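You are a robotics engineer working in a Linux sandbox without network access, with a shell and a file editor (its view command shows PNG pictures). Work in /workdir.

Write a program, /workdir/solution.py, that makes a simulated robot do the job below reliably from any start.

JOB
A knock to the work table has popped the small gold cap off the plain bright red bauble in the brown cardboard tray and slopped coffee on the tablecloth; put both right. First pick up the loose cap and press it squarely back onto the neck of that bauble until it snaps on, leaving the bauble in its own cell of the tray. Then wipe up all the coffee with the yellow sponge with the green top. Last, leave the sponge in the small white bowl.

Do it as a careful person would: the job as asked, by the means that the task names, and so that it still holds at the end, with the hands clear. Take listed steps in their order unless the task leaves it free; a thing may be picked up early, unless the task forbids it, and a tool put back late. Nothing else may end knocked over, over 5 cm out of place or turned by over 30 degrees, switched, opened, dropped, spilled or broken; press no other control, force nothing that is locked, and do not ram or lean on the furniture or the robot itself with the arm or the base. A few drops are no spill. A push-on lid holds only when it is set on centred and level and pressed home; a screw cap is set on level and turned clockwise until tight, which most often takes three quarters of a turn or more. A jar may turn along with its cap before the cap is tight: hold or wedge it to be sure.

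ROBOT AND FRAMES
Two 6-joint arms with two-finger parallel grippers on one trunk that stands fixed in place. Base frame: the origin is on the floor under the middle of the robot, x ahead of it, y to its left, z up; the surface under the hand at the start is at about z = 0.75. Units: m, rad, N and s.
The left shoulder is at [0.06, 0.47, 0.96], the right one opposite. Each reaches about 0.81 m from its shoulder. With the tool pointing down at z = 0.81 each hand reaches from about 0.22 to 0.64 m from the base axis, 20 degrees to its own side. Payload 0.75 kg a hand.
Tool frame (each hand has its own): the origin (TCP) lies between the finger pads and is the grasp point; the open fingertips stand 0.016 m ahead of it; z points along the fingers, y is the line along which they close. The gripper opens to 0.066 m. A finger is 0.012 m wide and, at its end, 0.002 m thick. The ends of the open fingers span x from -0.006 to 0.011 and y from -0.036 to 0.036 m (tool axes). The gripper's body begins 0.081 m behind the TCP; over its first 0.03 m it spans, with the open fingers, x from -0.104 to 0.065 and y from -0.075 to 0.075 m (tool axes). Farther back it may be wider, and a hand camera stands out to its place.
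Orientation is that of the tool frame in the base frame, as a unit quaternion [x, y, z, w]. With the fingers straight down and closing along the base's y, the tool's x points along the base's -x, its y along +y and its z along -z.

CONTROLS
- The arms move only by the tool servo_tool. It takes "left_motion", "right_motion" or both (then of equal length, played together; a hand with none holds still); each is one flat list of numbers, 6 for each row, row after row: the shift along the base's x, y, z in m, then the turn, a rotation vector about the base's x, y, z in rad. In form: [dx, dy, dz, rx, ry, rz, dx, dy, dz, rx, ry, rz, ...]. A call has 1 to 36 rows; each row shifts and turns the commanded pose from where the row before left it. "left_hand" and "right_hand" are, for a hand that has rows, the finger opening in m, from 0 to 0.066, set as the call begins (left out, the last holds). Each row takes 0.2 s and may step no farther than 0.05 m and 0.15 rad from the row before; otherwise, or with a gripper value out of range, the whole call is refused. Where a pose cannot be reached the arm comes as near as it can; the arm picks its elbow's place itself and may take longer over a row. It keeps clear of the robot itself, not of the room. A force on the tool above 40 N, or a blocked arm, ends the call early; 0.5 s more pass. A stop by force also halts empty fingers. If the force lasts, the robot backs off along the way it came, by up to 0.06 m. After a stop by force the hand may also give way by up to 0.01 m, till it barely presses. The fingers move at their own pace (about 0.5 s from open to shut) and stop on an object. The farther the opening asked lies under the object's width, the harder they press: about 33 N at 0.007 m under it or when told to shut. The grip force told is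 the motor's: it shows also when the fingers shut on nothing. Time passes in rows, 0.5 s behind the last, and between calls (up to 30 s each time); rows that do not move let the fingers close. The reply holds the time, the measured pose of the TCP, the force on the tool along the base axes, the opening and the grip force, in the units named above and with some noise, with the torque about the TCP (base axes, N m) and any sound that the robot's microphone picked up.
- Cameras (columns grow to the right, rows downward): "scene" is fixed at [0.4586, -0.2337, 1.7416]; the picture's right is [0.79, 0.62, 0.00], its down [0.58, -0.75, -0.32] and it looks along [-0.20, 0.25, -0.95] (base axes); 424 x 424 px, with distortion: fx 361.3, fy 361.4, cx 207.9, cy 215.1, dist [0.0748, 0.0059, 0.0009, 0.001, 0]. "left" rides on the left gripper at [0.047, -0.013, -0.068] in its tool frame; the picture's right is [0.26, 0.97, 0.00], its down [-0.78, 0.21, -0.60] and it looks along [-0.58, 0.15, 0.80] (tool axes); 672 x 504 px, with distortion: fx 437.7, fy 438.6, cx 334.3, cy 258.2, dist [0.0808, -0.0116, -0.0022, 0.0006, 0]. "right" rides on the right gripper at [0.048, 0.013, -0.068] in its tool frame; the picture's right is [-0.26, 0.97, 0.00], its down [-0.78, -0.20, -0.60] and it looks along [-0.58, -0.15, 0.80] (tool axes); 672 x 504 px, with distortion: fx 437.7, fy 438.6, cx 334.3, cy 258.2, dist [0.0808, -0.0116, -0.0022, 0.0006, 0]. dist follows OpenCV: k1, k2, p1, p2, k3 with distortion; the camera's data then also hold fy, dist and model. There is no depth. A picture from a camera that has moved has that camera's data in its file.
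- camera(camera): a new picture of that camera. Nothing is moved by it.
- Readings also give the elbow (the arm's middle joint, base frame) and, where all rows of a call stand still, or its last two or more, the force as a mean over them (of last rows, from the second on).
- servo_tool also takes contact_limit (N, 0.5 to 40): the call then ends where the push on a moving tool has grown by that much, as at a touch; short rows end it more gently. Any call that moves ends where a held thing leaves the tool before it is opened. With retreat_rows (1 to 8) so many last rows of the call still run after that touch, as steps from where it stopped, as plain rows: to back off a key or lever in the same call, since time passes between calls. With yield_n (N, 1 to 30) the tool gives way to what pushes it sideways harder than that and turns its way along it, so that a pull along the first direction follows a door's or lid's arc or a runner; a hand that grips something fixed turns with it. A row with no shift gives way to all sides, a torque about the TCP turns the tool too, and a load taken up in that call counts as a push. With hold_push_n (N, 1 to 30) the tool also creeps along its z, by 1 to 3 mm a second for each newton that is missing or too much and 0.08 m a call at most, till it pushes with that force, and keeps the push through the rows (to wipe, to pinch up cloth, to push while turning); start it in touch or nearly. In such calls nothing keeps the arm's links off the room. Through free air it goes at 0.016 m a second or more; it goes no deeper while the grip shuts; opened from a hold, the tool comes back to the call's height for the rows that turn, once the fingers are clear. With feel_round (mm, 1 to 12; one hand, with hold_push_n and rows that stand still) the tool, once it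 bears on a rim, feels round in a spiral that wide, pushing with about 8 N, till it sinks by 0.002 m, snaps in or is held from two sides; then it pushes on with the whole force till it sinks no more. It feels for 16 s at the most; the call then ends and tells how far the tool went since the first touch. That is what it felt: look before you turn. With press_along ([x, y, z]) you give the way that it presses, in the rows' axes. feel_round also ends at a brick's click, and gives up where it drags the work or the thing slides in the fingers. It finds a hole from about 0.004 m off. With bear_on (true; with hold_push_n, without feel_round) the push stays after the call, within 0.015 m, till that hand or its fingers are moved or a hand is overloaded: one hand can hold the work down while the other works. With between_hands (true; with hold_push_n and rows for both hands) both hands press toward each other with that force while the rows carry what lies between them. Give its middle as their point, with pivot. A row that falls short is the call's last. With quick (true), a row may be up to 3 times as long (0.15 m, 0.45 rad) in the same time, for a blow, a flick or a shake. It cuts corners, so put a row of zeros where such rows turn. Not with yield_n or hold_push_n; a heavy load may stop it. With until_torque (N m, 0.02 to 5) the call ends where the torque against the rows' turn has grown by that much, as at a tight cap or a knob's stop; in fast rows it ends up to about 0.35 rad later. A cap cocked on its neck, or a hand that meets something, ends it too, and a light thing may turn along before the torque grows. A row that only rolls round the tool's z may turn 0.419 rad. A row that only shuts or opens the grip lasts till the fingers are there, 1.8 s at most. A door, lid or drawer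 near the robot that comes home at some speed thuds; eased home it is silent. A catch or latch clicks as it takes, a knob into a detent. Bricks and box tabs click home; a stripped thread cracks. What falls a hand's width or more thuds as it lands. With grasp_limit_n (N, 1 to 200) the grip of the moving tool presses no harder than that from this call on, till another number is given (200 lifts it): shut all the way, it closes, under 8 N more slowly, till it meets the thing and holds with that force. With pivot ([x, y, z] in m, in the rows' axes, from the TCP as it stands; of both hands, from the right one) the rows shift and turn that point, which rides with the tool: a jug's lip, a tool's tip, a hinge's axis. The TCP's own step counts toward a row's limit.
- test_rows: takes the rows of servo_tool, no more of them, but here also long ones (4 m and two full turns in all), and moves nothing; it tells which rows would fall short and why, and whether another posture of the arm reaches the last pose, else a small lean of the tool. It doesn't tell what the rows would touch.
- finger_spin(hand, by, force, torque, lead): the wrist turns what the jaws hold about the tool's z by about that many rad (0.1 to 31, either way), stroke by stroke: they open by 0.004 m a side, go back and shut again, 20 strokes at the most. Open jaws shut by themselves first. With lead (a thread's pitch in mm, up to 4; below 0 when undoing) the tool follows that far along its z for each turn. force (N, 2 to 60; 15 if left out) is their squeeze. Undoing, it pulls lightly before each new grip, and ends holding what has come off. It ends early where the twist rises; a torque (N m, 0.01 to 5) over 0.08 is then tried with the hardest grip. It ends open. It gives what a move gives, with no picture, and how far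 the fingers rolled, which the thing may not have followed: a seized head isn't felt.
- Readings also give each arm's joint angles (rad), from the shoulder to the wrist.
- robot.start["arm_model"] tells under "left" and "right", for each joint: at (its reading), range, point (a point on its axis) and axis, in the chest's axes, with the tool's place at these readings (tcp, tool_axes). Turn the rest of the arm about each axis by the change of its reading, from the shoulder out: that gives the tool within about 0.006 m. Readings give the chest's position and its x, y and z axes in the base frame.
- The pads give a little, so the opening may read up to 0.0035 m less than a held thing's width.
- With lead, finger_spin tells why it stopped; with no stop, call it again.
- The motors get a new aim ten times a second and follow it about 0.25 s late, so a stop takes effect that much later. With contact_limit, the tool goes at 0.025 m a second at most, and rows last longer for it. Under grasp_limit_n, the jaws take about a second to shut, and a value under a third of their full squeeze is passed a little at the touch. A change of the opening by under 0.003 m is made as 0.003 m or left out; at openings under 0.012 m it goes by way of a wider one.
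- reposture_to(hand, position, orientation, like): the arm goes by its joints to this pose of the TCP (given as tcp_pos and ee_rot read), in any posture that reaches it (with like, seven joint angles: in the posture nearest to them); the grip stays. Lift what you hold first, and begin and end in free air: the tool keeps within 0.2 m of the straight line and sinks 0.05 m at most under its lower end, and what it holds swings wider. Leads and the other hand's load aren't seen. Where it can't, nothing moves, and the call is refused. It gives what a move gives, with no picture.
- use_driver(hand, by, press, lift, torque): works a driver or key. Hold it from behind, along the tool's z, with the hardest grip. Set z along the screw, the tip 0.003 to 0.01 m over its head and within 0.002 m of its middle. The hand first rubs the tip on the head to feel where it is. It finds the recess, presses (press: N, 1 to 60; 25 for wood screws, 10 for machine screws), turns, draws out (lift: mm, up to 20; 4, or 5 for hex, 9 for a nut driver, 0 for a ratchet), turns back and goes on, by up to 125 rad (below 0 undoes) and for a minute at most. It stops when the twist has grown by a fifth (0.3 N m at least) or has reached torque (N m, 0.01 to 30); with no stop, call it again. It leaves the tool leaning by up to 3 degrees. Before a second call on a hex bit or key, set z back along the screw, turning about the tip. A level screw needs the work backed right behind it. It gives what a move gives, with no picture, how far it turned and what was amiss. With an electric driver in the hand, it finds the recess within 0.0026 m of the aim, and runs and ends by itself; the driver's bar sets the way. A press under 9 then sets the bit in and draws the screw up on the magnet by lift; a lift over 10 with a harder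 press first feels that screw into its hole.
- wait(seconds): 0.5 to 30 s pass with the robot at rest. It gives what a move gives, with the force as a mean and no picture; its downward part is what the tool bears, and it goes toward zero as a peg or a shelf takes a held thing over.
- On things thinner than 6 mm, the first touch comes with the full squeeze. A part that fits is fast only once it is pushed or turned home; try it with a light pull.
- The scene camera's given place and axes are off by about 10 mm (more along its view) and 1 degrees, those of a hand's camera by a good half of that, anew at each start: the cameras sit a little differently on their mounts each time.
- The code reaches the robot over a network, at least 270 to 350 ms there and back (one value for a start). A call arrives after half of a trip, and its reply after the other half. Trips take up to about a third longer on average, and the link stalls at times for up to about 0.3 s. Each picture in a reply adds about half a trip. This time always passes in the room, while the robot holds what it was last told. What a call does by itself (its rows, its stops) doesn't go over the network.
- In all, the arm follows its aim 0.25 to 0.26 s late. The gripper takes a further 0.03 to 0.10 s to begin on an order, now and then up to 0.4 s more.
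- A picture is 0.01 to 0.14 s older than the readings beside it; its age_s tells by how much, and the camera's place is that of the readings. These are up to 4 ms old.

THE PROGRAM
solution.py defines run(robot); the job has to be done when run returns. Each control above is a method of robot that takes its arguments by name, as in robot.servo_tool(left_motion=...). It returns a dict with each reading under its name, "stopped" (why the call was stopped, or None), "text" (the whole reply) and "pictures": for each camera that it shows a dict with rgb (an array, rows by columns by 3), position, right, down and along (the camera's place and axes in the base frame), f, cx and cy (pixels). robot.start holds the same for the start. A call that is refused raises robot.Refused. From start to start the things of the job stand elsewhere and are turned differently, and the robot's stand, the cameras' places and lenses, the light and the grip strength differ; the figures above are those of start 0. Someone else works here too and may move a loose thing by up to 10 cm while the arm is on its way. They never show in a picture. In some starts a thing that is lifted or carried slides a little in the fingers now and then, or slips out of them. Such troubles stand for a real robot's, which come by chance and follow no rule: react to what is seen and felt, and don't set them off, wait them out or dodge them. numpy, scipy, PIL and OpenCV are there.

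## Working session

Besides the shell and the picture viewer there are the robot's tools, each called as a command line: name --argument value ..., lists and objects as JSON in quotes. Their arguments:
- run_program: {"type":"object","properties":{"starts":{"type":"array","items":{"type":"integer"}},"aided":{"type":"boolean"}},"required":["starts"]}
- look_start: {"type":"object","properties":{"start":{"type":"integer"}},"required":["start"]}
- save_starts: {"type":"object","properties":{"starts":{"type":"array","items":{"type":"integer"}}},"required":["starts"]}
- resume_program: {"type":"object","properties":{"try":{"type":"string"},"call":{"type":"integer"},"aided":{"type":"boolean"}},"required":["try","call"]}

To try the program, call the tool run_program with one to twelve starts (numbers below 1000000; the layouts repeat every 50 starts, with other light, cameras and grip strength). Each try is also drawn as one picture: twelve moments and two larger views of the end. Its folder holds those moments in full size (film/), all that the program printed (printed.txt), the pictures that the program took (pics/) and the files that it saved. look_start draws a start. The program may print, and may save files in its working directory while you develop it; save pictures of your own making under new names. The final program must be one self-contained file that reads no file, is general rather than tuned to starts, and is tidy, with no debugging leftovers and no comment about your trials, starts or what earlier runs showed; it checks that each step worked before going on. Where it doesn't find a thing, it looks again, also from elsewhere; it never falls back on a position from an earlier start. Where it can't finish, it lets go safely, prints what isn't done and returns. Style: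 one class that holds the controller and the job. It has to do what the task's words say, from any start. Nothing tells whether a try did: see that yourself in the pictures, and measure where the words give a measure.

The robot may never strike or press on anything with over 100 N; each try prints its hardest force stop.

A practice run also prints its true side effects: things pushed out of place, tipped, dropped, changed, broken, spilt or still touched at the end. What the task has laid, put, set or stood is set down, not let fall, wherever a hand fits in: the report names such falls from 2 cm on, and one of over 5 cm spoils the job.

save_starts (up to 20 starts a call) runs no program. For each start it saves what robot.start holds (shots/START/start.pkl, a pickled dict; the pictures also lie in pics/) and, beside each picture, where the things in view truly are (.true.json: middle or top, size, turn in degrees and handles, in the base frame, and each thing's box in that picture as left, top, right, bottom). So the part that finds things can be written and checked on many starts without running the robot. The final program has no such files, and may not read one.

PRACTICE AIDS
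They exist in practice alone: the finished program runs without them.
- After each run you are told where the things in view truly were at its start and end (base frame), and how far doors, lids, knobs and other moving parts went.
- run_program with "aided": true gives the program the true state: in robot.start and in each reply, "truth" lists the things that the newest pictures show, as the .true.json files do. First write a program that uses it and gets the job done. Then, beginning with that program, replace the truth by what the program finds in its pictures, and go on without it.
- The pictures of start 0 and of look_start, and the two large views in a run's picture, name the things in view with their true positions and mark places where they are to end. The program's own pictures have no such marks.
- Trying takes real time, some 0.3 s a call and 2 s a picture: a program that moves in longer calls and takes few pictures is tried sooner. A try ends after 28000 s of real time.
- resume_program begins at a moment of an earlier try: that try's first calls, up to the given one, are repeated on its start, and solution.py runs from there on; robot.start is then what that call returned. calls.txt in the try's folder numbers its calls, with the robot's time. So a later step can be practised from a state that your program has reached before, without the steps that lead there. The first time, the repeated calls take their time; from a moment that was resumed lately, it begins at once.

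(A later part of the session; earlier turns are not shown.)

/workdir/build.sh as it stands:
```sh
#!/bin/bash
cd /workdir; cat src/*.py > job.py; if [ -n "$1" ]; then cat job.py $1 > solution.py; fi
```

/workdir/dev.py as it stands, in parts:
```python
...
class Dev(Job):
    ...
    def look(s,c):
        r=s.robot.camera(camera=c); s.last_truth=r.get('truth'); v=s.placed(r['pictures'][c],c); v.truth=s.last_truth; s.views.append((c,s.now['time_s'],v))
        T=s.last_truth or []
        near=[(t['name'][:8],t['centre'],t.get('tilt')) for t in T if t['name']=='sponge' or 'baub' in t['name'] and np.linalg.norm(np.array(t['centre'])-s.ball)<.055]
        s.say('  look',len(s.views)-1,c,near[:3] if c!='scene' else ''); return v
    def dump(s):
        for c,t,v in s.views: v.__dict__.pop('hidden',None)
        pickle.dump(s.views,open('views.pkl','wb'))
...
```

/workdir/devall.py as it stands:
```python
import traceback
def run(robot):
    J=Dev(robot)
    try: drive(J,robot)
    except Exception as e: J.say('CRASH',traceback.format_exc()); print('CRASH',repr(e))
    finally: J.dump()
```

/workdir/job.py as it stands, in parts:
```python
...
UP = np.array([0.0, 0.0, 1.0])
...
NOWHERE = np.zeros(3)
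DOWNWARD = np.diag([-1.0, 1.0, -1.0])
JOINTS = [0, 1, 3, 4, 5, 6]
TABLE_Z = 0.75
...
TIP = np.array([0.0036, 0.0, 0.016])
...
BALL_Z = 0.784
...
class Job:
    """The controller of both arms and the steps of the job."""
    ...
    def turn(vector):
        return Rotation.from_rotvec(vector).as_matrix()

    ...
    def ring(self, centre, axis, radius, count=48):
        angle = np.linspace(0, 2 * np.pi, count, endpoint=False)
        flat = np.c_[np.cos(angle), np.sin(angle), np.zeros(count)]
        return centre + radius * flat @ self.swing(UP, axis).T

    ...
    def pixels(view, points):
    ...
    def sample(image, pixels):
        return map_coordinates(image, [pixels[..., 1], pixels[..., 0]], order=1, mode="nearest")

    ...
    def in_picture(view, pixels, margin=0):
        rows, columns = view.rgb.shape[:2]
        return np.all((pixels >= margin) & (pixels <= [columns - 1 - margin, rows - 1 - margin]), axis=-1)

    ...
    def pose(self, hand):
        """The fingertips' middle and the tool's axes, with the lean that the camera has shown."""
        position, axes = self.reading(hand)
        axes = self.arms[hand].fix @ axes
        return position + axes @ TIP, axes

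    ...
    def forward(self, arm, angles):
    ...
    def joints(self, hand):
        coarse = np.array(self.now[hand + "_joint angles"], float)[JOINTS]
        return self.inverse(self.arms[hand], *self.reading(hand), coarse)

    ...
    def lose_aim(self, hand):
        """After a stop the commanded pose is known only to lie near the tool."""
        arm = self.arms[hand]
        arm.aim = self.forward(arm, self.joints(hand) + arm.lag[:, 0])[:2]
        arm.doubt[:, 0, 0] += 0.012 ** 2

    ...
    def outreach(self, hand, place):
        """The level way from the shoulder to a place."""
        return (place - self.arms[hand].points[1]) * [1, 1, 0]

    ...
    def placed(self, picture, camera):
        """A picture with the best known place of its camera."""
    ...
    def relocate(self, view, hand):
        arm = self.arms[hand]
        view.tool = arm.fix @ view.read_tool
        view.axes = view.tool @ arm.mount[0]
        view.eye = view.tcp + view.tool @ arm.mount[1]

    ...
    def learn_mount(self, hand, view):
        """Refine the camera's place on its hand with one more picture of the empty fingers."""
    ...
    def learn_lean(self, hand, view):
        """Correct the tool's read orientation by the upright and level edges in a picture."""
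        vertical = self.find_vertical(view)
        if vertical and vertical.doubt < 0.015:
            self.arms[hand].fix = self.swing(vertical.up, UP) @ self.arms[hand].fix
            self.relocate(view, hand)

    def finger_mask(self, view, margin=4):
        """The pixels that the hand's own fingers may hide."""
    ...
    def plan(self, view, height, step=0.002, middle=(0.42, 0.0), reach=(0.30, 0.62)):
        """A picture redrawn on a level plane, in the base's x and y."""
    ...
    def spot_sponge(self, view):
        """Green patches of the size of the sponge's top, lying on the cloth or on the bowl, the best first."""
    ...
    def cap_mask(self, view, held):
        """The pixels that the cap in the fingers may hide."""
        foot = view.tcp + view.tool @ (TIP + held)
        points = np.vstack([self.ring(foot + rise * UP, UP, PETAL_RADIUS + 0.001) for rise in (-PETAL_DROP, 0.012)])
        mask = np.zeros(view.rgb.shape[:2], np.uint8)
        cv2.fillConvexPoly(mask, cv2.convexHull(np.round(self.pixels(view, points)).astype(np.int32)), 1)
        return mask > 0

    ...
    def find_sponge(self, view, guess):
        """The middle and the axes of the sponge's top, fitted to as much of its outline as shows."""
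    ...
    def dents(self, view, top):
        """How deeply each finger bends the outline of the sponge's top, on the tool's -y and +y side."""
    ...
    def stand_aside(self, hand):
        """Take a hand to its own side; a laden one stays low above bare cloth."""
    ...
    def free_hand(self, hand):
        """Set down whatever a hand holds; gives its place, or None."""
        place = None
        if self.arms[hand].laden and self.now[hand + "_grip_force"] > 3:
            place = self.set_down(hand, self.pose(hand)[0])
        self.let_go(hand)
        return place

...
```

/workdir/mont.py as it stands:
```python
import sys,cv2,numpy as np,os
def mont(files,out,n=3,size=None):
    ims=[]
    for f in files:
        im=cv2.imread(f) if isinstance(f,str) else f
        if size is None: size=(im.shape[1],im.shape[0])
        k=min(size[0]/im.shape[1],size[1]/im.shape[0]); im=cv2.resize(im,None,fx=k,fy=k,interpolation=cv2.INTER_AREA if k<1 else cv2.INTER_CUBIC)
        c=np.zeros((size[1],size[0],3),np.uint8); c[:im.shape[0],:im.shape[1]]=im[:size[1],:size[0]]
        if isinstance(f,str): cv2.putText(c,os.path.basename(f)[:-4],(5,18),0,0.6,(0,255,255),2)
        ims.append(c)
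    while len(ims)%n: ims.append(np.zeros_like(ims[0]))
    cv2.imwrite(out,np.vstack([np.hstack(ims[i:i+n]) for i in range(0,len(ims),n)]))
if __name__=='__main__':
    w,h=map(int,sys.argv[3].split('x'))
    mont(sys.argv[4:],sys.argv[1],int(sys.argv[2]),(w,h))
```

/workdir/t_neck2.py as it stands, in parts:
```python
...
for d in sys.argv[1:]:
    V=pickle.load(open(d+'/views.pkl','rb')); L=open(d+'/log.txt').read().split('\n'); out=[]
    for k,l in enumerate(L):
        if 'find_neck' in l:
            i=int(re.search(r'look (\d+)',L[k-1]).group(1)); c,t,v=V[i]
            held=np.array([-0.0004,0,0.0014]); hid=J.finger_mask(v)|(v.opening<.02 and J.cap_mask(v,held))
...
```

View /workdir/tmp/a.png

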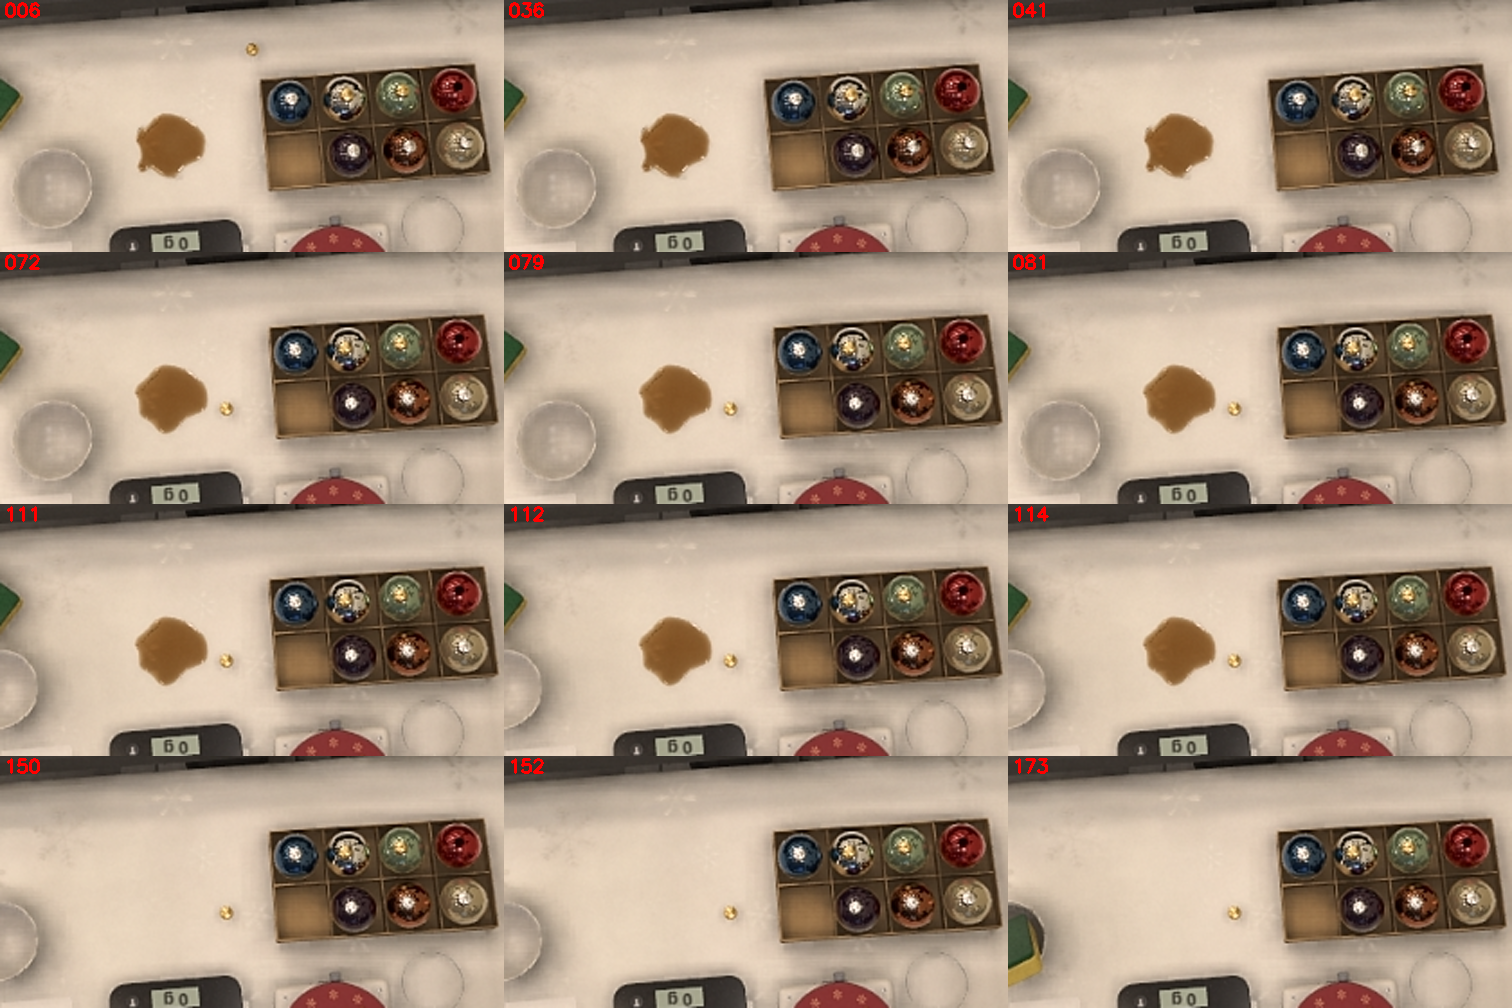

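```bash
cd /workdir && P=runs/058_start315/pics; python mont.py tmp/a.png 4 400x300 $P/140_scene.png $P/142_right.png $P/146_right.png $P/149_right.png $P/158_right.png $P/162_right.png $P/163_right.png $P/165_right.png $P/173_right.png $P/175_right.png $P/179_right.png $P/184_right.png $P/186_right.png $P/189_scene.png $P/192_right.png $P/196_right.png; awk '{printf "%s:%s%s ",$1,$2,($4=="camera"?"c":"")}' runs/058_start315/calls.txt | cut -c900-
```

```text
105:200.9 106:202.9 107:204.9 108:205.2c 109:211.0 110:211.3c 111:212.5c 112:214.8 113:215.1c 114:220.6 115:220.9c 116:226.7 117:228.7 118:229.0c 119:231.4 120:233.4 121:233.7c 122:236.0 123:238.0 124:240.0 125:242.0 126:244.0 127:246.0 128:248.8 129:249.1c 130:250.7 131:253.7 132:254.0c 133:254.5c 134:256.7 135:257.0c 136:259.2 137:261.2 138:263.2 139:265.2 140:267.4 141:270.2 142:270.5c 143:273.2 144:273.5c 145:276.6 146:278.0 147:280.7 148:281.0c 149:283.6 150:285.2 151:288.2 152:288.6c 153:294.9 154:295.2c 155:300.5 156:300.8c 157:301.7c 158:305.1 159:305.4c 160:308.9 161:309.2c 162:312.5 163:312.8c 164:316.2 165:316.5c 166:319.7 167:320.0c 168:323.5 169:323.8c 170:327.0 171:327.3c 172:329.2 173:335.0 174:335.3c 175:336.2c 176:339.4 177:339.8c 178:343.3 179:343.6c 180:346.9 181:347.2c 182:350.6 183:350.9c 184:354.1 185:354.4c 186:357.8 187:358.1c 188:361.5 189:361.8c 190:368.1 
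```

View /workdir/tmp/a.png

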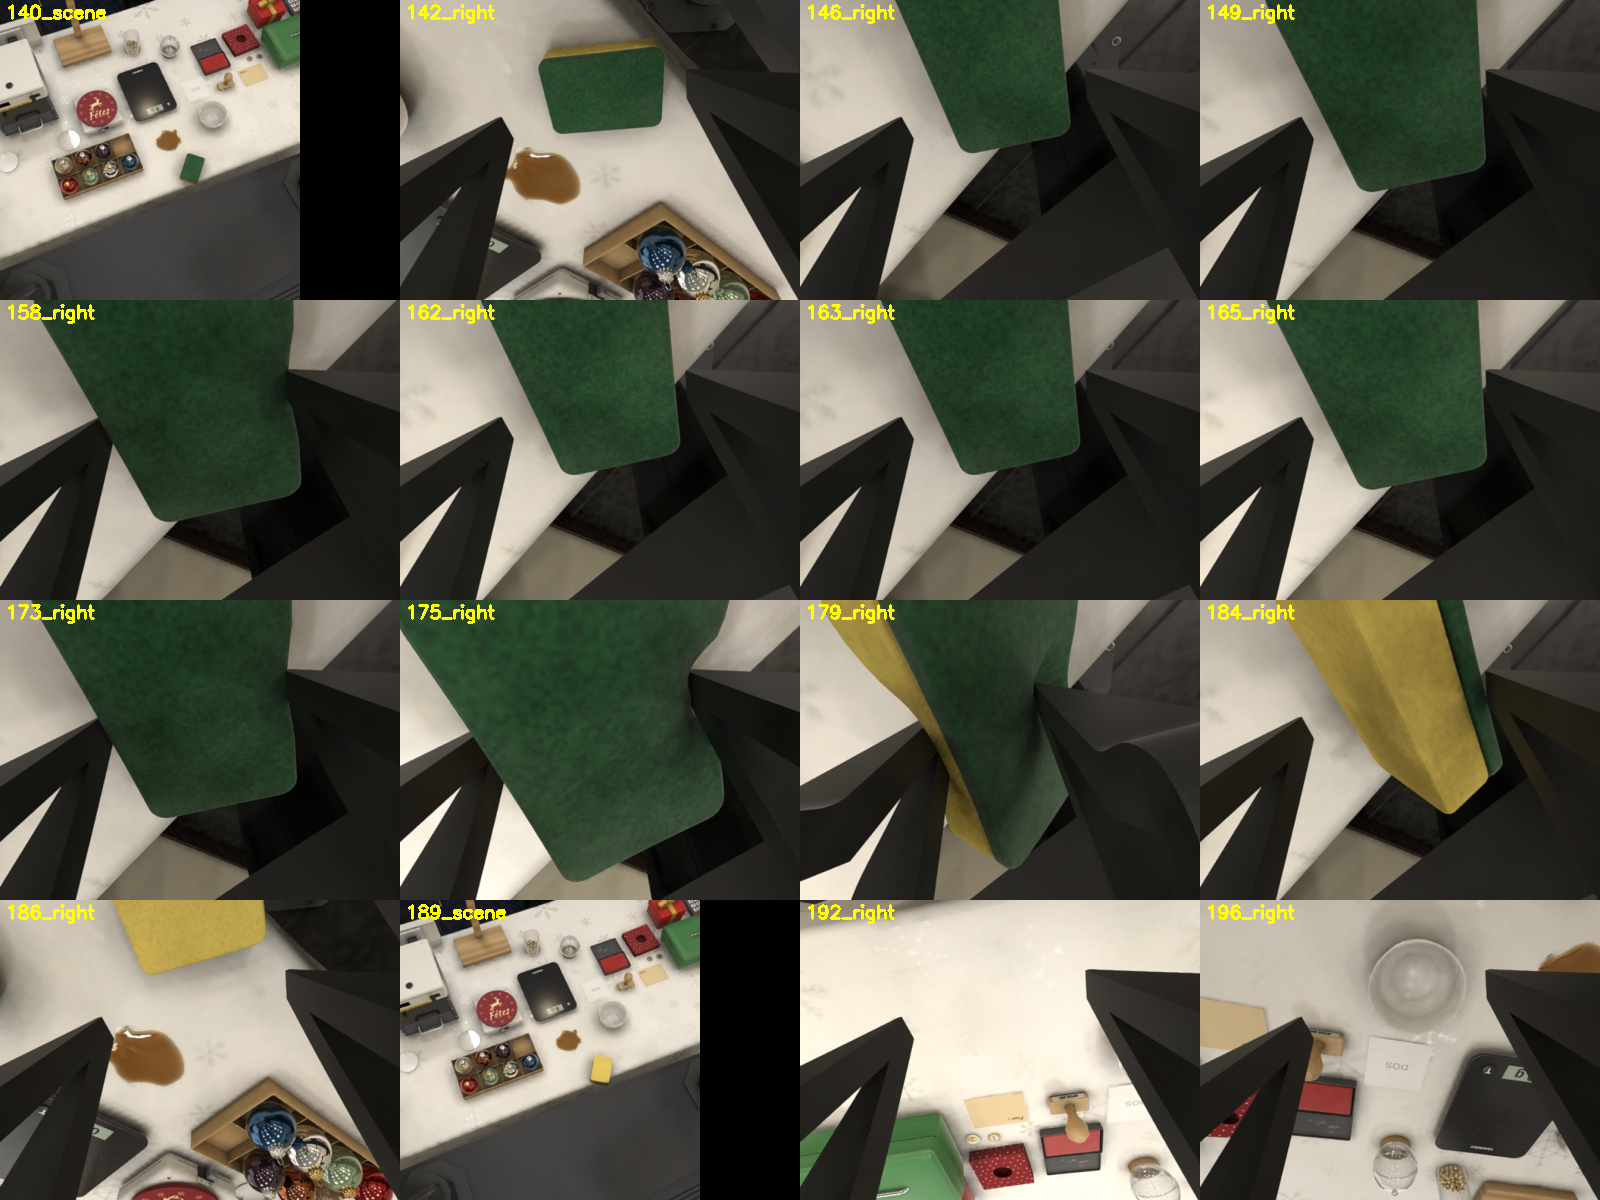

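```bash
cd /workdir
P=runs/058_start313/pics; ls $P | grep png | tr '\n' ' '; python - <<'E'
import cv2,glob,os
from mont import mont
F=sorted(glob.glob('runs/058_start313/pics/*left.png'))[4:]
ims=[]
for f in F:
    im=cv2.imread(f)[0:360,140:560]; cv2.putText(im,os.path.basename(f)[:3],(4,20),0,.7,(0,255,255),2); ims.append(im)
mont(ims,'tmp/a.png',4,(400,343))
E
awk '{printf "%s:%s%s ",$1,$2,($4=="camera"?"c":"")}' runs/058_start313/calls.txt | cut -c1-900
```

```text
000_left.png 000_right.png 000_scene.png 004_scene.png 006_scene.png 009_left.png 011_left.png 020_left.png 029_left.png 031_left.png 034_left.png 036_left.png 052_left.png 055_left.png 068_left.png 091_left.png 096_scene.png 098_right.png 101_scene.png 103_scene.png 105_right.png 110_right.png 114_right.png 116_scene.png 117_scene.png 119_scene.png 121_right.png 123_right.png 126_right.png 129_right.png 132_right.png 134_right.png 136_right.png 140_right.png 143_right.png 147_right.png 158_right.png 160_scene.png 161_right.png 162_scene.png 166_right.png 167_right.png 172_right.png 179_right.png 182_right.png 184_scene.png 1:5.3 2:9.8 3:10.1c 4:12.1 5:12.5c 6:19.6 7:19.9c 8:23.4 9:23.7c 10:26.5 11:28.5 12:30.6 13:32.2 14:34.6 15:36.7 16:37.0c 17:39.2 18:41.3 19:43.4 20:46.0 21:51.5 22:51.8c 23:54.4 24:54.8c 25:57.3 26:57.6c 27:60.2 28:60.5c 29:63.0 30:65.0 31:67.0 32:69.1 33:71.2 34:73.2 35:75.2 36:77.3 37:78.9 38:81.3 39:83.7 40:84.0c 41:86.6 42:87.0c 43:89.3 44:91.3 45:93.4 46:95.0 47:96.2 48:97.5 49:98.7 50:100.0 51:101.6 52:103.9 53:104.2c 54:106.6 55:108.7 56:110.7 57:112.8 58:114.8 59:116.8 60:118.9 61:121.5 62:123.2 63:124.8 64:126.1 65:127.3 66:128.6 67:129.8 68:132.5 69:134.1 70:136.4 71:136.7c 72:138.7 73:143.9 74:144.3c 75:149.7 76:150.0c 77:155.3 78:155.6c 79:158.0 80:158.4c 81:163.6 82:163.9c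 83:167.8 84:169.8 85:171.9 86:172.2c 87:175.0 88:177.2 89:177.6c 90:183.5 91:183.8c 92:185.2c 93:187.5 94:187.8c 95:192.3 96:192.7c 97:196.9 98:197.2c 99:199.8 100:200.1c 101:202.5 102:205.2 103:205.5c 10
```

View /workdir/tmp/a.png

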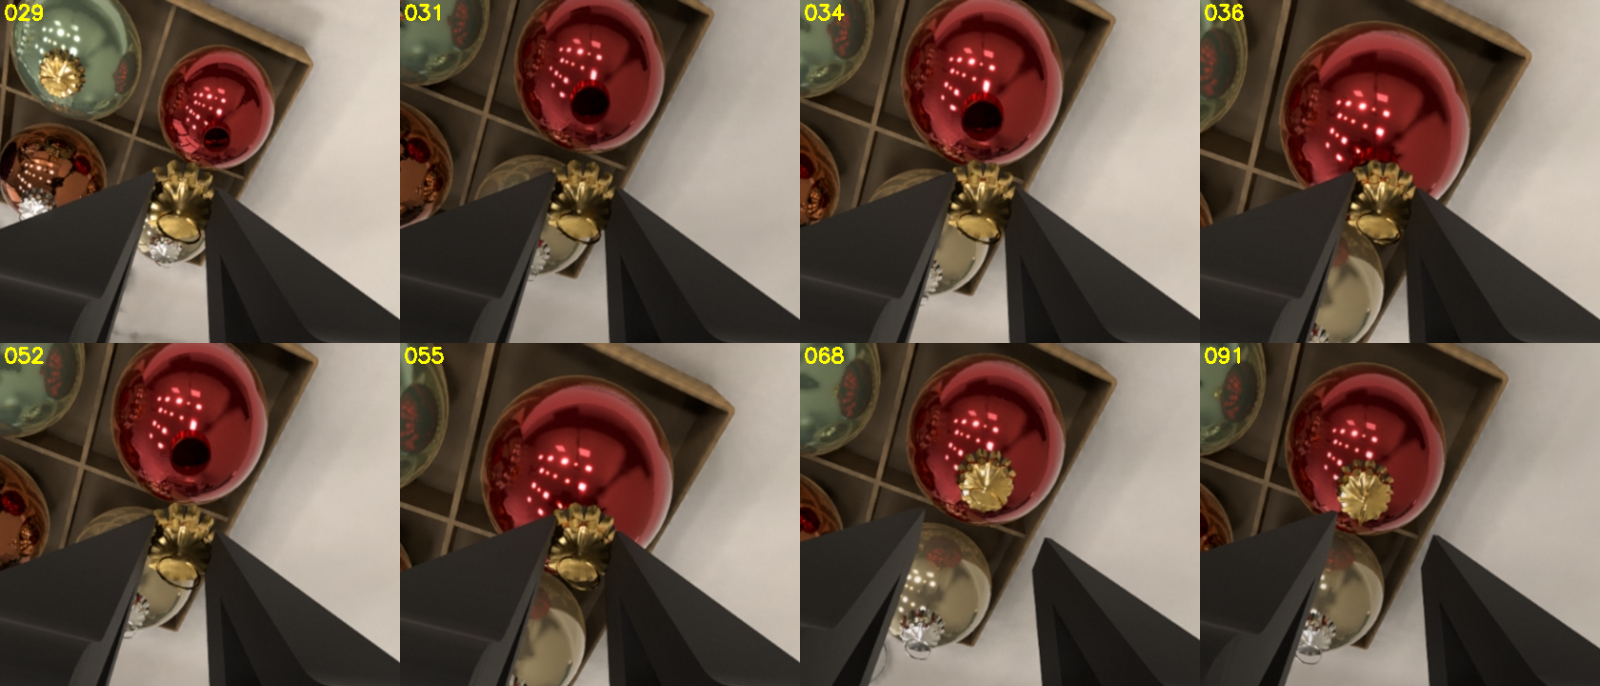

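```bash
cd /workdir; for d in $(grep -l "> press_from_above" runs/04[6-9]*/log.txt runs/05*/log.txt); do echo "== $d"; sed -n '/> press_from_above/,/cap_on_neck/p' $d | grep -E ' w (8|9|1[0-5])\.' | sed 's/q \[.*\]//; s/  */ /g' | cut -c1-90 | head -9; done | head -90
```

```text
== runs/049_start240/log.txt
t112 . l [322.4 328.2 825.8] F [ 0.2 -2.4 0. ] w 10.3 g 10 
t113 . l [322. 328.5 824.6] F [-4.9 4.5 7.9] w 10.3 g 10 
t115 . l [321.5 328.6 823.4] F [ 1.8 -0.9 11.3] w 10.3 g 11 
t116 . l [320.7 328.8 821.8] F [ 4.7 -1.2 17.5] w 10.3 g 11 
t117 . l [319.5 329.2 820.6] F [ 1.2 -1.2 22.3] w 10.3 g 10 heard: snap 
t118 . l [319.7 328.9 821. ] F [ 3.3 -2. 0.2] w 10.3 g 11 
t121 . l [320.7 327.3 823.5] F [ 1.3 -1.5 0.5] w 10.3 g 10 
== runs/050_start218/log.txt
t104 . l [376.5 276.9 823.1] F [-4.3 2.6 -1.9] w 9.4 g 0 
t105 . l [375.2 278. 821.2] F [-8.7 4.9 2. ] w 9.4 g 0 
t107 . l [375.4 278.1 819.9] F [ 0.8 -0.1 11.3] w 9.4 g 0 
t108 . l [375.5 278.3 818.6] F [ 4.6 -2.4 17.8] w 9.4 g 0 heard: snap 
t109 . l [375.9 278.6 819.1] F [-0.1 0.4 0. ] w 9.4 g 0 
t112 . l [376.5 278.2 821.9] F [-2.2 0.3 -2.7] w 9.4 g 0 
== runs/050_start247/log.txt
t91 . l [372.9 329.1 825.9] F [ 5.5 -3. -0.5] w 9.0 g 0 
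t93 . l [371.7 329.8 823.4] F [ 1.2 -1.2 7.1] w 9.0 g 0 
t94 . l [371.3 329.8 822.3] F [ 0.5 0.4 12.3] w 9.0 g 0 
t95 . l [371.1 330. 822. ] F [ 1.4 -0.7 17.8] w 9.0 g 0 
t96 . l [370.7 330.6 821. ] F [ 1. 0. 20.8] w 9.0 g 0 heard: snap 
t98 . l [370.4 330.2 821.3] F [ 4.9 -1.9 2.6] w 9.0 g 0 
t100 . l [371.3 329.5 823.1] F [ 0. -1. -2.] w 9.0 g 0 
== runs/055_start222/log.txt
t109 . l [370.9 280.1 825. ] F [-1.6 1.3 0.2] w 10.5 g 10 
t110 . l [371. 279.8 824.5] F [-7.1 5.1 5.6] w 10.5 g 11 
t112 . l [370.8 280.2 822.9] F [-0.4 1.5 11.1] w 10.5 g 11 
t113 . l [370.6 280.2 821.8] F [ 2.1 -2. 18.2] w 10.5 g 11 
t114 . l [371.2 279.6 820.5] F [ 7.3 -6. 26.1] w 10.5 g 11 heard: snap 
t116 . l [371.4 279.2 820.9] F [ 2.9 -2.4 2.2] w 10.5 g 10 
t118 . l [371.3 279.1 821.4] F [ 0.8 -0.1 0.3] w 10.5 g 10 
```

```bash
cd /workdir
for d in runs/04[6-9]* runs/05[0-5]*; do [ -f $d/log.txt ] && echo -n "$(basename $d | sed 's/_start/:/')=$(grep -c '> leave_sponge (right 0.7' $d/log.txt) "; done; echo; cat runs/058_start315/pics/173_right.json; cat > devx.py <<'E'
def drive(J,robot):
    h='left'
    J.lose_aim('left'); J.lose_aim('right')
    J.table=J.plan(J.look('scene'),TABLE_Z); J.arms[h].laden=True
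    send=J.send
    def spy(hand,aims,**k):
        r=True
        print('aims',np.round(aims[0][0]*1e3),np.round(aims[-1][0]*1e3),len(aims),'y range',np.round([min(a[0][1] for a in aims)*1e3,max(a[0][1] for a in aims)*1e3]),'z min',round(min(a[0][2] for a in aims)*1e3))
        r=send(hand,aims,**k); print('   at',np.round(J.pose(hand)[0]*1e3),np.round(J.joints(hand)*57.3),J.now['stopped']); return r
    J.send=spy
    p=np.array([0.392,-0.02,.75]); J.bare_spot=lambda near,room:p
    print('reach',np.linalg.norm(J.outreach(h,p)))
    J.free_hand(h); J.stand_aside(h); J.look('scene')
E
cat devbase.py devall.py devx.py > dev.py && ./build.sh dev.py
```

```text
046:217=0 046:225=0 046:226=0 046:227=0 046:228=0 046:229=0 046:230=0 046:231=0 047:226=0 048:225=0 049:232=1 049:233=0 049:234=0 049:235=3 049:238=1 049:239=1 049:240=0 049:241=0 050:218=0 050:222=1 050:242=0 050:243=1 050:244=0 050:246=0 050:247=0 050:248=1 050:249=1 050:272=1 051:244=0 052:244=1 053:300=1 053:301=2 053:302=1 053:303=0 053:304=2 053:305=1 053:306=0 053:307=0 053:308=0 053:309=2 054:309=0 055:222=1 055:248=9 055:309=1 
{"position": [0.3039, -0.1664, 0.8597], "right": [-0.8038, -0.5949, 0.0002], "down": [-0.4688, 0.6337, 0.6154], "along": [-0.3662, 0.4945, -0.7882], "f": 437.7, "cx": 334.3, "cy": 258.2, "fy": 438.6, "dist": [0.0808, -0.0116, -0.0022, 0.0006, 0], "model": "radial", "age_s": 0.078}
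```

resume_program --try "058_start320" --call 48

```text
start 320: the program ran to its end; ended at 115 s after 10 calls; force stops 1, the hardest at 40 N; side effects: sponge was laid on the spill, not wiped over it; picture: runs/059_start320/film.png
truly, at the start (base frame, m): plain bauble middle [0.324, 0.278, 0.786], turned -90.0 degrees; sponge middle [0.277, -0.347, 0.766]; weighing bowl middle [0.41, -0.25, 0.774], turned -90.0 degrees; bauble cap middle [0.324, 0.134, 0.823], turned -90.0 degrees; bauble cap middle [0.324, 0.206, 0.823], turned -90.0 degrees; bauble cap middle [0.396, 0.134, 0.823], turned -90.0 degrees; bauble cap middle [0.324, 0.062, 0.823], turned -90.0 degrees; bauble cap middle [0.396, 0.206, 0.823], turned -90.0 degrees; plain bauble middle [0.324, 0.134, 0.786], turned -90.0 degrees; plain bauble middle [0.324, 0.206, 0.786], turned -90.0 degrees; bauble cap middle [0.396, 0.278, 0.823], turned -90.0 degrees; plain bauble middle [0.396, 0.134, 0.786], turned -90.0 degrees; plain bauble middle [0.324, 0.062, 0.786], turned -90.0 degrees; plain bauble middle [0.396, 0.206, 0.786], turned -90.0 degrees; bauble tray middle [0.36, 0.17, 0.764], turned -90.0 degrees; plain bauble middle [0.396, 0.278, 0.786], turned -90.0 degrees
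truly, at the end (base frame, m): plain bauble middle [0.323, 0.283, 0.786], turned -91.0 degrees; sponge middle [0.277, -0.347, 0.766]; weighing bowl middle [0.41, -0.25, 0.774], turned -90.0 degrees; bauble cap middle [0.382, 0.0, 0.759], turned -101.0 degrees; plain bauble middle [0.322, 0.071, 0.786], turned -91.0 degrees; bauble cap middle [0.397, 0.131, 0.823], turned -91.0 degrees; bauble cap middle [0.325, 0.131, 0.823], turned -91.0 degrees; plain bauble middle [0.394, 0.138, 0.786], turned -91.0 degrees; turntable switch middle [0.478, 0.107, 0.767], slid to 0.0 (shut 0.0, open 0.014); plain bauble middle [0.322, 0.138, 0.786], turned -91.0 degrees; kitchen scale tare button middle [0.489, -0.155, 0.769], slid to -0.0 (shut 0.0, open 0.002); bauble tray middle [0.356, 0.18, 0.764], turned -91.0 degrees; bauble cap middle [0.397, 0.203, 0.823], turned -91.0 degrees; turntable plate middle [0.56, 0.1, 0.792], turned to 0.0 degrees (shut 0.0, open 360.0); bauble cap middle [0.325, 0.203, 0.823], turned -91.0 degrees; display turntable middle [0.56, 0.1, 0.768], turned -90.0 degrees
truly, parts that move: kitchen scale tare button slides from 0 (shut) to 2 (open) mm: -0 at the start, -0 to -0 on the way, -0 at the end; engraver switch slides from 0 (shut) to 14 (open) mm: 0 at the start, 0 to 0 on the way, 0 at the end; start key slides from 0 (shut) to 2 (open) mm: -0 at the start, -0 to -0 on the way, -0 at the end; cash box lid turns from 0 (shut) to 105 (open) degrees: -0 at the start, -0 to -0 on the way, -0 at the end; turntable switch slides from 0 (shut) to 14 (open) mm: 0 at the start, 0 to 0 on the way, 0 at the end; turntable plate turns from 0 (shut) to 360 (open) degrees: 0 at the start, 0 to 0 on the way, 0 at the end
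reach 0.5919912583814055
aims [375.  -2. 966.] [396. -20. 787.] 15 y range [-20.   9.] z min 775
   at [391. -14. 774.] [55. 62. 40. -0. 78. 55.] None
aims [379.  -0. 744.] [382.  -3. 742.] 6 y range [-3. -0.] z min 736
   at [382.  -5. 756.] [56. 64. 40. -0. 80. 56.] None
aims [367.  20. 718.] [365.  22. 712.] 4 y range [20. 22.] z min 712
   at [380.  -0. 757.] [56. 62. 42.  0. 79. 56.] stopped in row 3 (left hand): the force on the tool passed its limit at 40 N (the readings are from after the stop); the commanded pose is now the measured one
aims [367.  20. 730.] [367.  20. 730.] 3 y range [20. 20.] z min 730
   at [380.  -1. 758.] [56. 62. 42.  0. 79. 56.] None
aims [367.  20. 727.] [380.   1. 780.] 10 y range [ 1. 20.] z min 727
   at [389. -19. 792.] [56. 70. 19. -0. 94. 56.] None
aims [380.   1. 780.] [380.   1. 780.] 3 y range [1. 1.] z min 780
   at [389. -19. 792.] [56. 70. 19.  0. 93. 56.] None
aims [379.   2. 765.] [ 249.  500. 1031.] 33 y range [  2. 500.] z min 765
   at [380.   1. 830.] [ 55.  70.  12.  -0. 106.  56.] None
```

```bash
cd /workdir; ls shots | tr '\n' ' ' | cut -c1-300; echo; tail -4 runs/059_start320/log.txt | cut -c1-250; tail -4 runs/059_start320/calls.txt; cat > t_reach.py <<'E'
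import pickle,numpy as np
from job import *
class R: pass
r=R(); r.start=pickle.load(open('shots/1/start.pkl','rb')); J=Job(r)
np.set_printoptions(precision=3,suppress=True)
for h in ('left',):
    a=J.arms[h]; print(a.points,a.zero,np.array(r.start['arm_model'][h]['range'])[JOINTS]*57.3)
    for e in range(10,70,6):
        q=np.radians([0,60,e,0,80,0]); 
        pos,ax,Jac=J.forward(a,q)
        # wrist point
        rot,sh=np.eye(3),np.zeros(3); P=[]
        for hinge,point,ang in zip(a.hinges,a.points,q-a.zero):
            hinge,point=rot@hinge,rot@point+sh; st=J.turn(hinge*ang); rot,sh=st@rot,st@(sh-point)+point; P.append(point)
        print(e,round(np.linalg.norm(P[4]-P[1]),4),round(np.linalg.norm(pos-P[4]),4))
    L=None
E
python t_reach.py; grep -h ' q \[' runs/04[6-9]*/log.txt runs/05[0-5]*/log.txt | python -c "
import sys,re,numpy as np
R=[]
for l in sys.stdin:
    m=re.search(r'\. ([lr]) \[([^\]]*)\].* q \[([^\]]*)\]',l)
    if m: R.append((int(m.group(3).split()[2]),m.group(1),m.group(2)))
R.sort(); print(len(R)); print(R[:12]); print([sum(r[0]<k for r in R) for k in (40,45,50,55,60)])"
```

```text
0 1 10 11 12 13 14 15 16 17 18 19 2 20 21 22 23 24 25 26 27 28 29 3 30 31 32 33 34 35 36 37 38 39 4 40 41 42 43 44 45 46 47 48 49 5 6 7 8 9 

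t112    . l [389.2 -18.9 792.4] F [-11.2  16.7   2.4] w 65.9 g 0 q [56 70 20  0 93 56]  
t114    . l [380.    1.3 830.1] F [ 2.3 -4.1 -4.6] w 65.9 g 0 q [ 55  70  14   0 105  56] left hand out of reach, approached as far as the arm can: row 9 (row 9: joint 2 at its end (1 is at the shoulder); short by 0.024 m and 0.07 rad) 
t114 !! left hand out of reach, approached as far as the arm can: row 9 (row 9: joint 2 at its end (1 is at the shoulder); short by 0.024 m and 0.07 rad)
t114   look 1 scene 
55 110.0 s servo_tool
56 111.5 s servo_tool
57 114.4 s servo_tool
58 114.7 s camera
[[0.06  0.47  0.912]
 [0.06  0.47  0.96 ]
 [0.157 0.344 1.221]
 [0.278 0.186 1.237]
 [0.339 0.107 1.245]
 [0.338 0.108 1.14 ]] [0.915 0.349 1.144 0.001 1.662 0.914] [[-175.013  175.013]
 [-104.008   70.005]
 [   2.     178.013]
 [-175.013  175.013]
 [-105.008  126.009]
 [-175.013  175.013]]
10 0.6058 0.1998
16 0.6053 0.1998
22 0.6032 0.1998
28 0.5994 0.1998
34 0.5939 0.1998
40 0.5869 0.1998
46 0.5782 0.1998
52 0.5679 0.1998
58 0.5561 0.1998
64 0.5428 0.1998
4431
[(12, 'r', '394.9 -42.  966.7'), (13, 'r', '399.7 -26.1 971.9'), (33, 'r', '432.2 -54.3 886. '), (34, 'r', '501.3 -83.3 790.1'), (34, 'r', '502.7 -81.7 757.7'), (36, 'r', '420.5 -12.9 783.1'), (36, 'r', '423.1  -8.3 756.1'), (36, 'r', '423.4  -8.9 756.1'), (36, 'r', '502.3 -82.2 757.8'), (37, 'r', ' 499.  -102.1  788.9'), (37, 'r', '450.2 -75.4 891. '), (37, 'r', '453.1 -33.9 799.8')]
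[16, 47, 75, 93, 127]
```

```bash
cd /workdir && cat > t_vis.py <<'E'
import pickle,numpy as np,itertools
from job import *
class R: pass
res={}
offs=[(dx,dy) for dx in (-.045,-.025,-.005,.015) for dy in (0,-.03,-.045,-.06,-.075)]
for s in range(50):
    r=R(); r.start=pickle.load(open(f'shots/{s}/start.pkl','rb')); J=Job(r)
    v=J.placed(r.start['pictures']['left'],'left'); v.opening=.0146
    v.read_tool=DOWNWARD; v.tcp=np.array([0,0,.9])-DOWNWARD@TIP; J.relocate(v,'left')
    hid=(J.finger_mask(v)|J.cap_mask(v,np.array([0,0,.001])))*1.
    disc=np.vstack([J.ring(NOWHERE,UP,r_,int(600*r_)) for r_ in (.01,.018,.024,.029)])
    for o in offs:
        for e in itertools.product((-.025,0,.025),repeat=2):
            p=J.pixels(v,disc+[-o[0]+e[0],-o[1]+e[1],BALL_Z])
            res.setdefault(o,[]).append(np.mean(J.in_picture(v,p,2)&(J.sample(hid,p)==0)))
for o in offs: a=np.array(res[o]); print(o,'min %.2f p10 %.2f med %.2f  centred min %.2f'%(a.min(),np.percentile(a,10),np.median(a),a[4::9].min()))
E
python t_vis.py
```

```text
(-0.045, 0) min 0.00 p10 0.02 med 0.49  centred min 0.47
(-0.045, -0.03) min 0.02 p10 0.04 med 0.47  centred min 0.43
(-0.045, -0.045) min 0.00 p10 0.00 med 0.51  centred min 0.49
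(-0.045, -0.06) min 0.04 p10 0.09 med 0.60  centred min 0.57
(-0.045, -0.075) min 0.13 p10 0.15 med 0.70  centred min 0.66
(-0.025, 0) min 0.32 p10 0.36 med 0.77  centred min 0.79
(-0.025, -0.03) min 0.32 p10 0.34 med 0.79  centred min 0.77
(-0.025, -0.045) min 0.32 p10 0.36 med 0.83  centred min 0.81
(-0.025, -0.06) min 0.32 p10 0.38 med 0.94  centred min 0.94
(-0.025, -0.075) min 0.43 p10 0.49 med 1.00  centred min 0.98
(-0.005, 0) min 0.40 p10 0.43 med 0.68  centred min 0.91
(-0.005, -0.03) min 0.55 p10 0.57 med 0.77  centred min 0.98
(-0.005, -0.045) min 0.60 p10 0.62 med 0.81  centred min 1.00
(-0.005, -0.06) min 0.62 p10 0.68 med 0.87  centred min 1.00
(-0.005, -0.075) min 0.72 p10 0.74 med 0.94  centred min 1.00
(0.015, 0) min 0.06 p10 0.11 med 0.60  centred min 0.60
(0.015, -0.03) min 0.19 p10 0.26 med 0.74  centred min 0.74
(0.015, -0.045) min 0.26 p10 0.26 med 0.79  centred min 0.77
(0.015, -0.06) min 0.30 p10 0.38 med 0.87  centred min 0.85
(0.015, -0.075) min 0.40 p10 0.43 med 0.94  centred min 0.91
```

```bash
cd /workdir && cat > t_dset.py <<'E'
# collects (view, top, old result) for every dents() call in the dev runs, plus start 315
import pickle,re,glob,json,numpy as np,cv2
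from job import *
num=lambda s:np.array([float(x) for x in s.split()])
S=[]
for d in sorted(glob.glob('runs/04[5-9]*')+glob.glob('runs/05[0-5]*')):
    try: L=open(d+'/log.txt').read().split('\n'); V=pickle.load(open(d+'/views.pkl','rb'))
    except: continue
    for k,l in enumerate(L):
        m=re.search(r'find_sponge \{centre=\[([^\]]*)\]',l)
        if m: c=num(m.group(1))/1e3
        m=re.search(r' dents \[([^\]]*)\]',l)
        if m: S.append((d[5:].replace('_start',':'),V[int(re.search(r'look (\d+)',L[k-1]).group(1))][2],c,num(m.group(1))))
class R: pass
r=R(); r.start=pickle.load(open('shots/15/start.pkl','rb'))
def pic(n):
    p=json.load(open(f'runs/058_start315/pics/{n}.json')); p['rgb']=cv2.imread(f'runs/058_start315/pics/{n}.png')[...,::-1].copy(); return p
J=Job(r); a=J.arms['right']
# tool axes at the start are DOWNWARD-like: take mount from the picture itself
import subprocess
r.start=pickle.load(open('shots/315/start.pkl','rb')); J=Job(r); J.now['right_grip_width']=.066
for n in ('117_right','124_right','142_right'):
    v=J.placed(pic(n),'right'); J.learn_mount('right',v); J.learn_lean('right',v)
sp=J.spot_sponge(v)[0]
for n,m in (('149_right','158_right'),('165_right','173_right'),('165_right','175_right')):
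    s=J.find_sponge(J.placed(pic(n),'right'),sp); v=J.placed(pic(m),'right'); old=J.dents(v,s.centre)*1e3
    print(m,np.round(s.centre*1e3,1),old); S.append(('315:'+m[:3],v,s.centre,old))
pickle.dump(S,open('tmp/dset.pkl','wb')); print(len(S))
E
ls shots/315 2>/dev/null
```

```text
(no output)
```

save_starts --starts '[315,320,313]'

```text
shots/315: start.pkl, pics/000_scene.true.json, pics/000_right.true.json, pics/000_left.true.json
shots/320: start.pkl, pics/000_scene.true.json, pics/000_right.true.json, pics/000_left.true.json
shots/313: start.pkl, pics/000_scene.true.json, pics/000_right.true.json, pics/000_left.true.json
```

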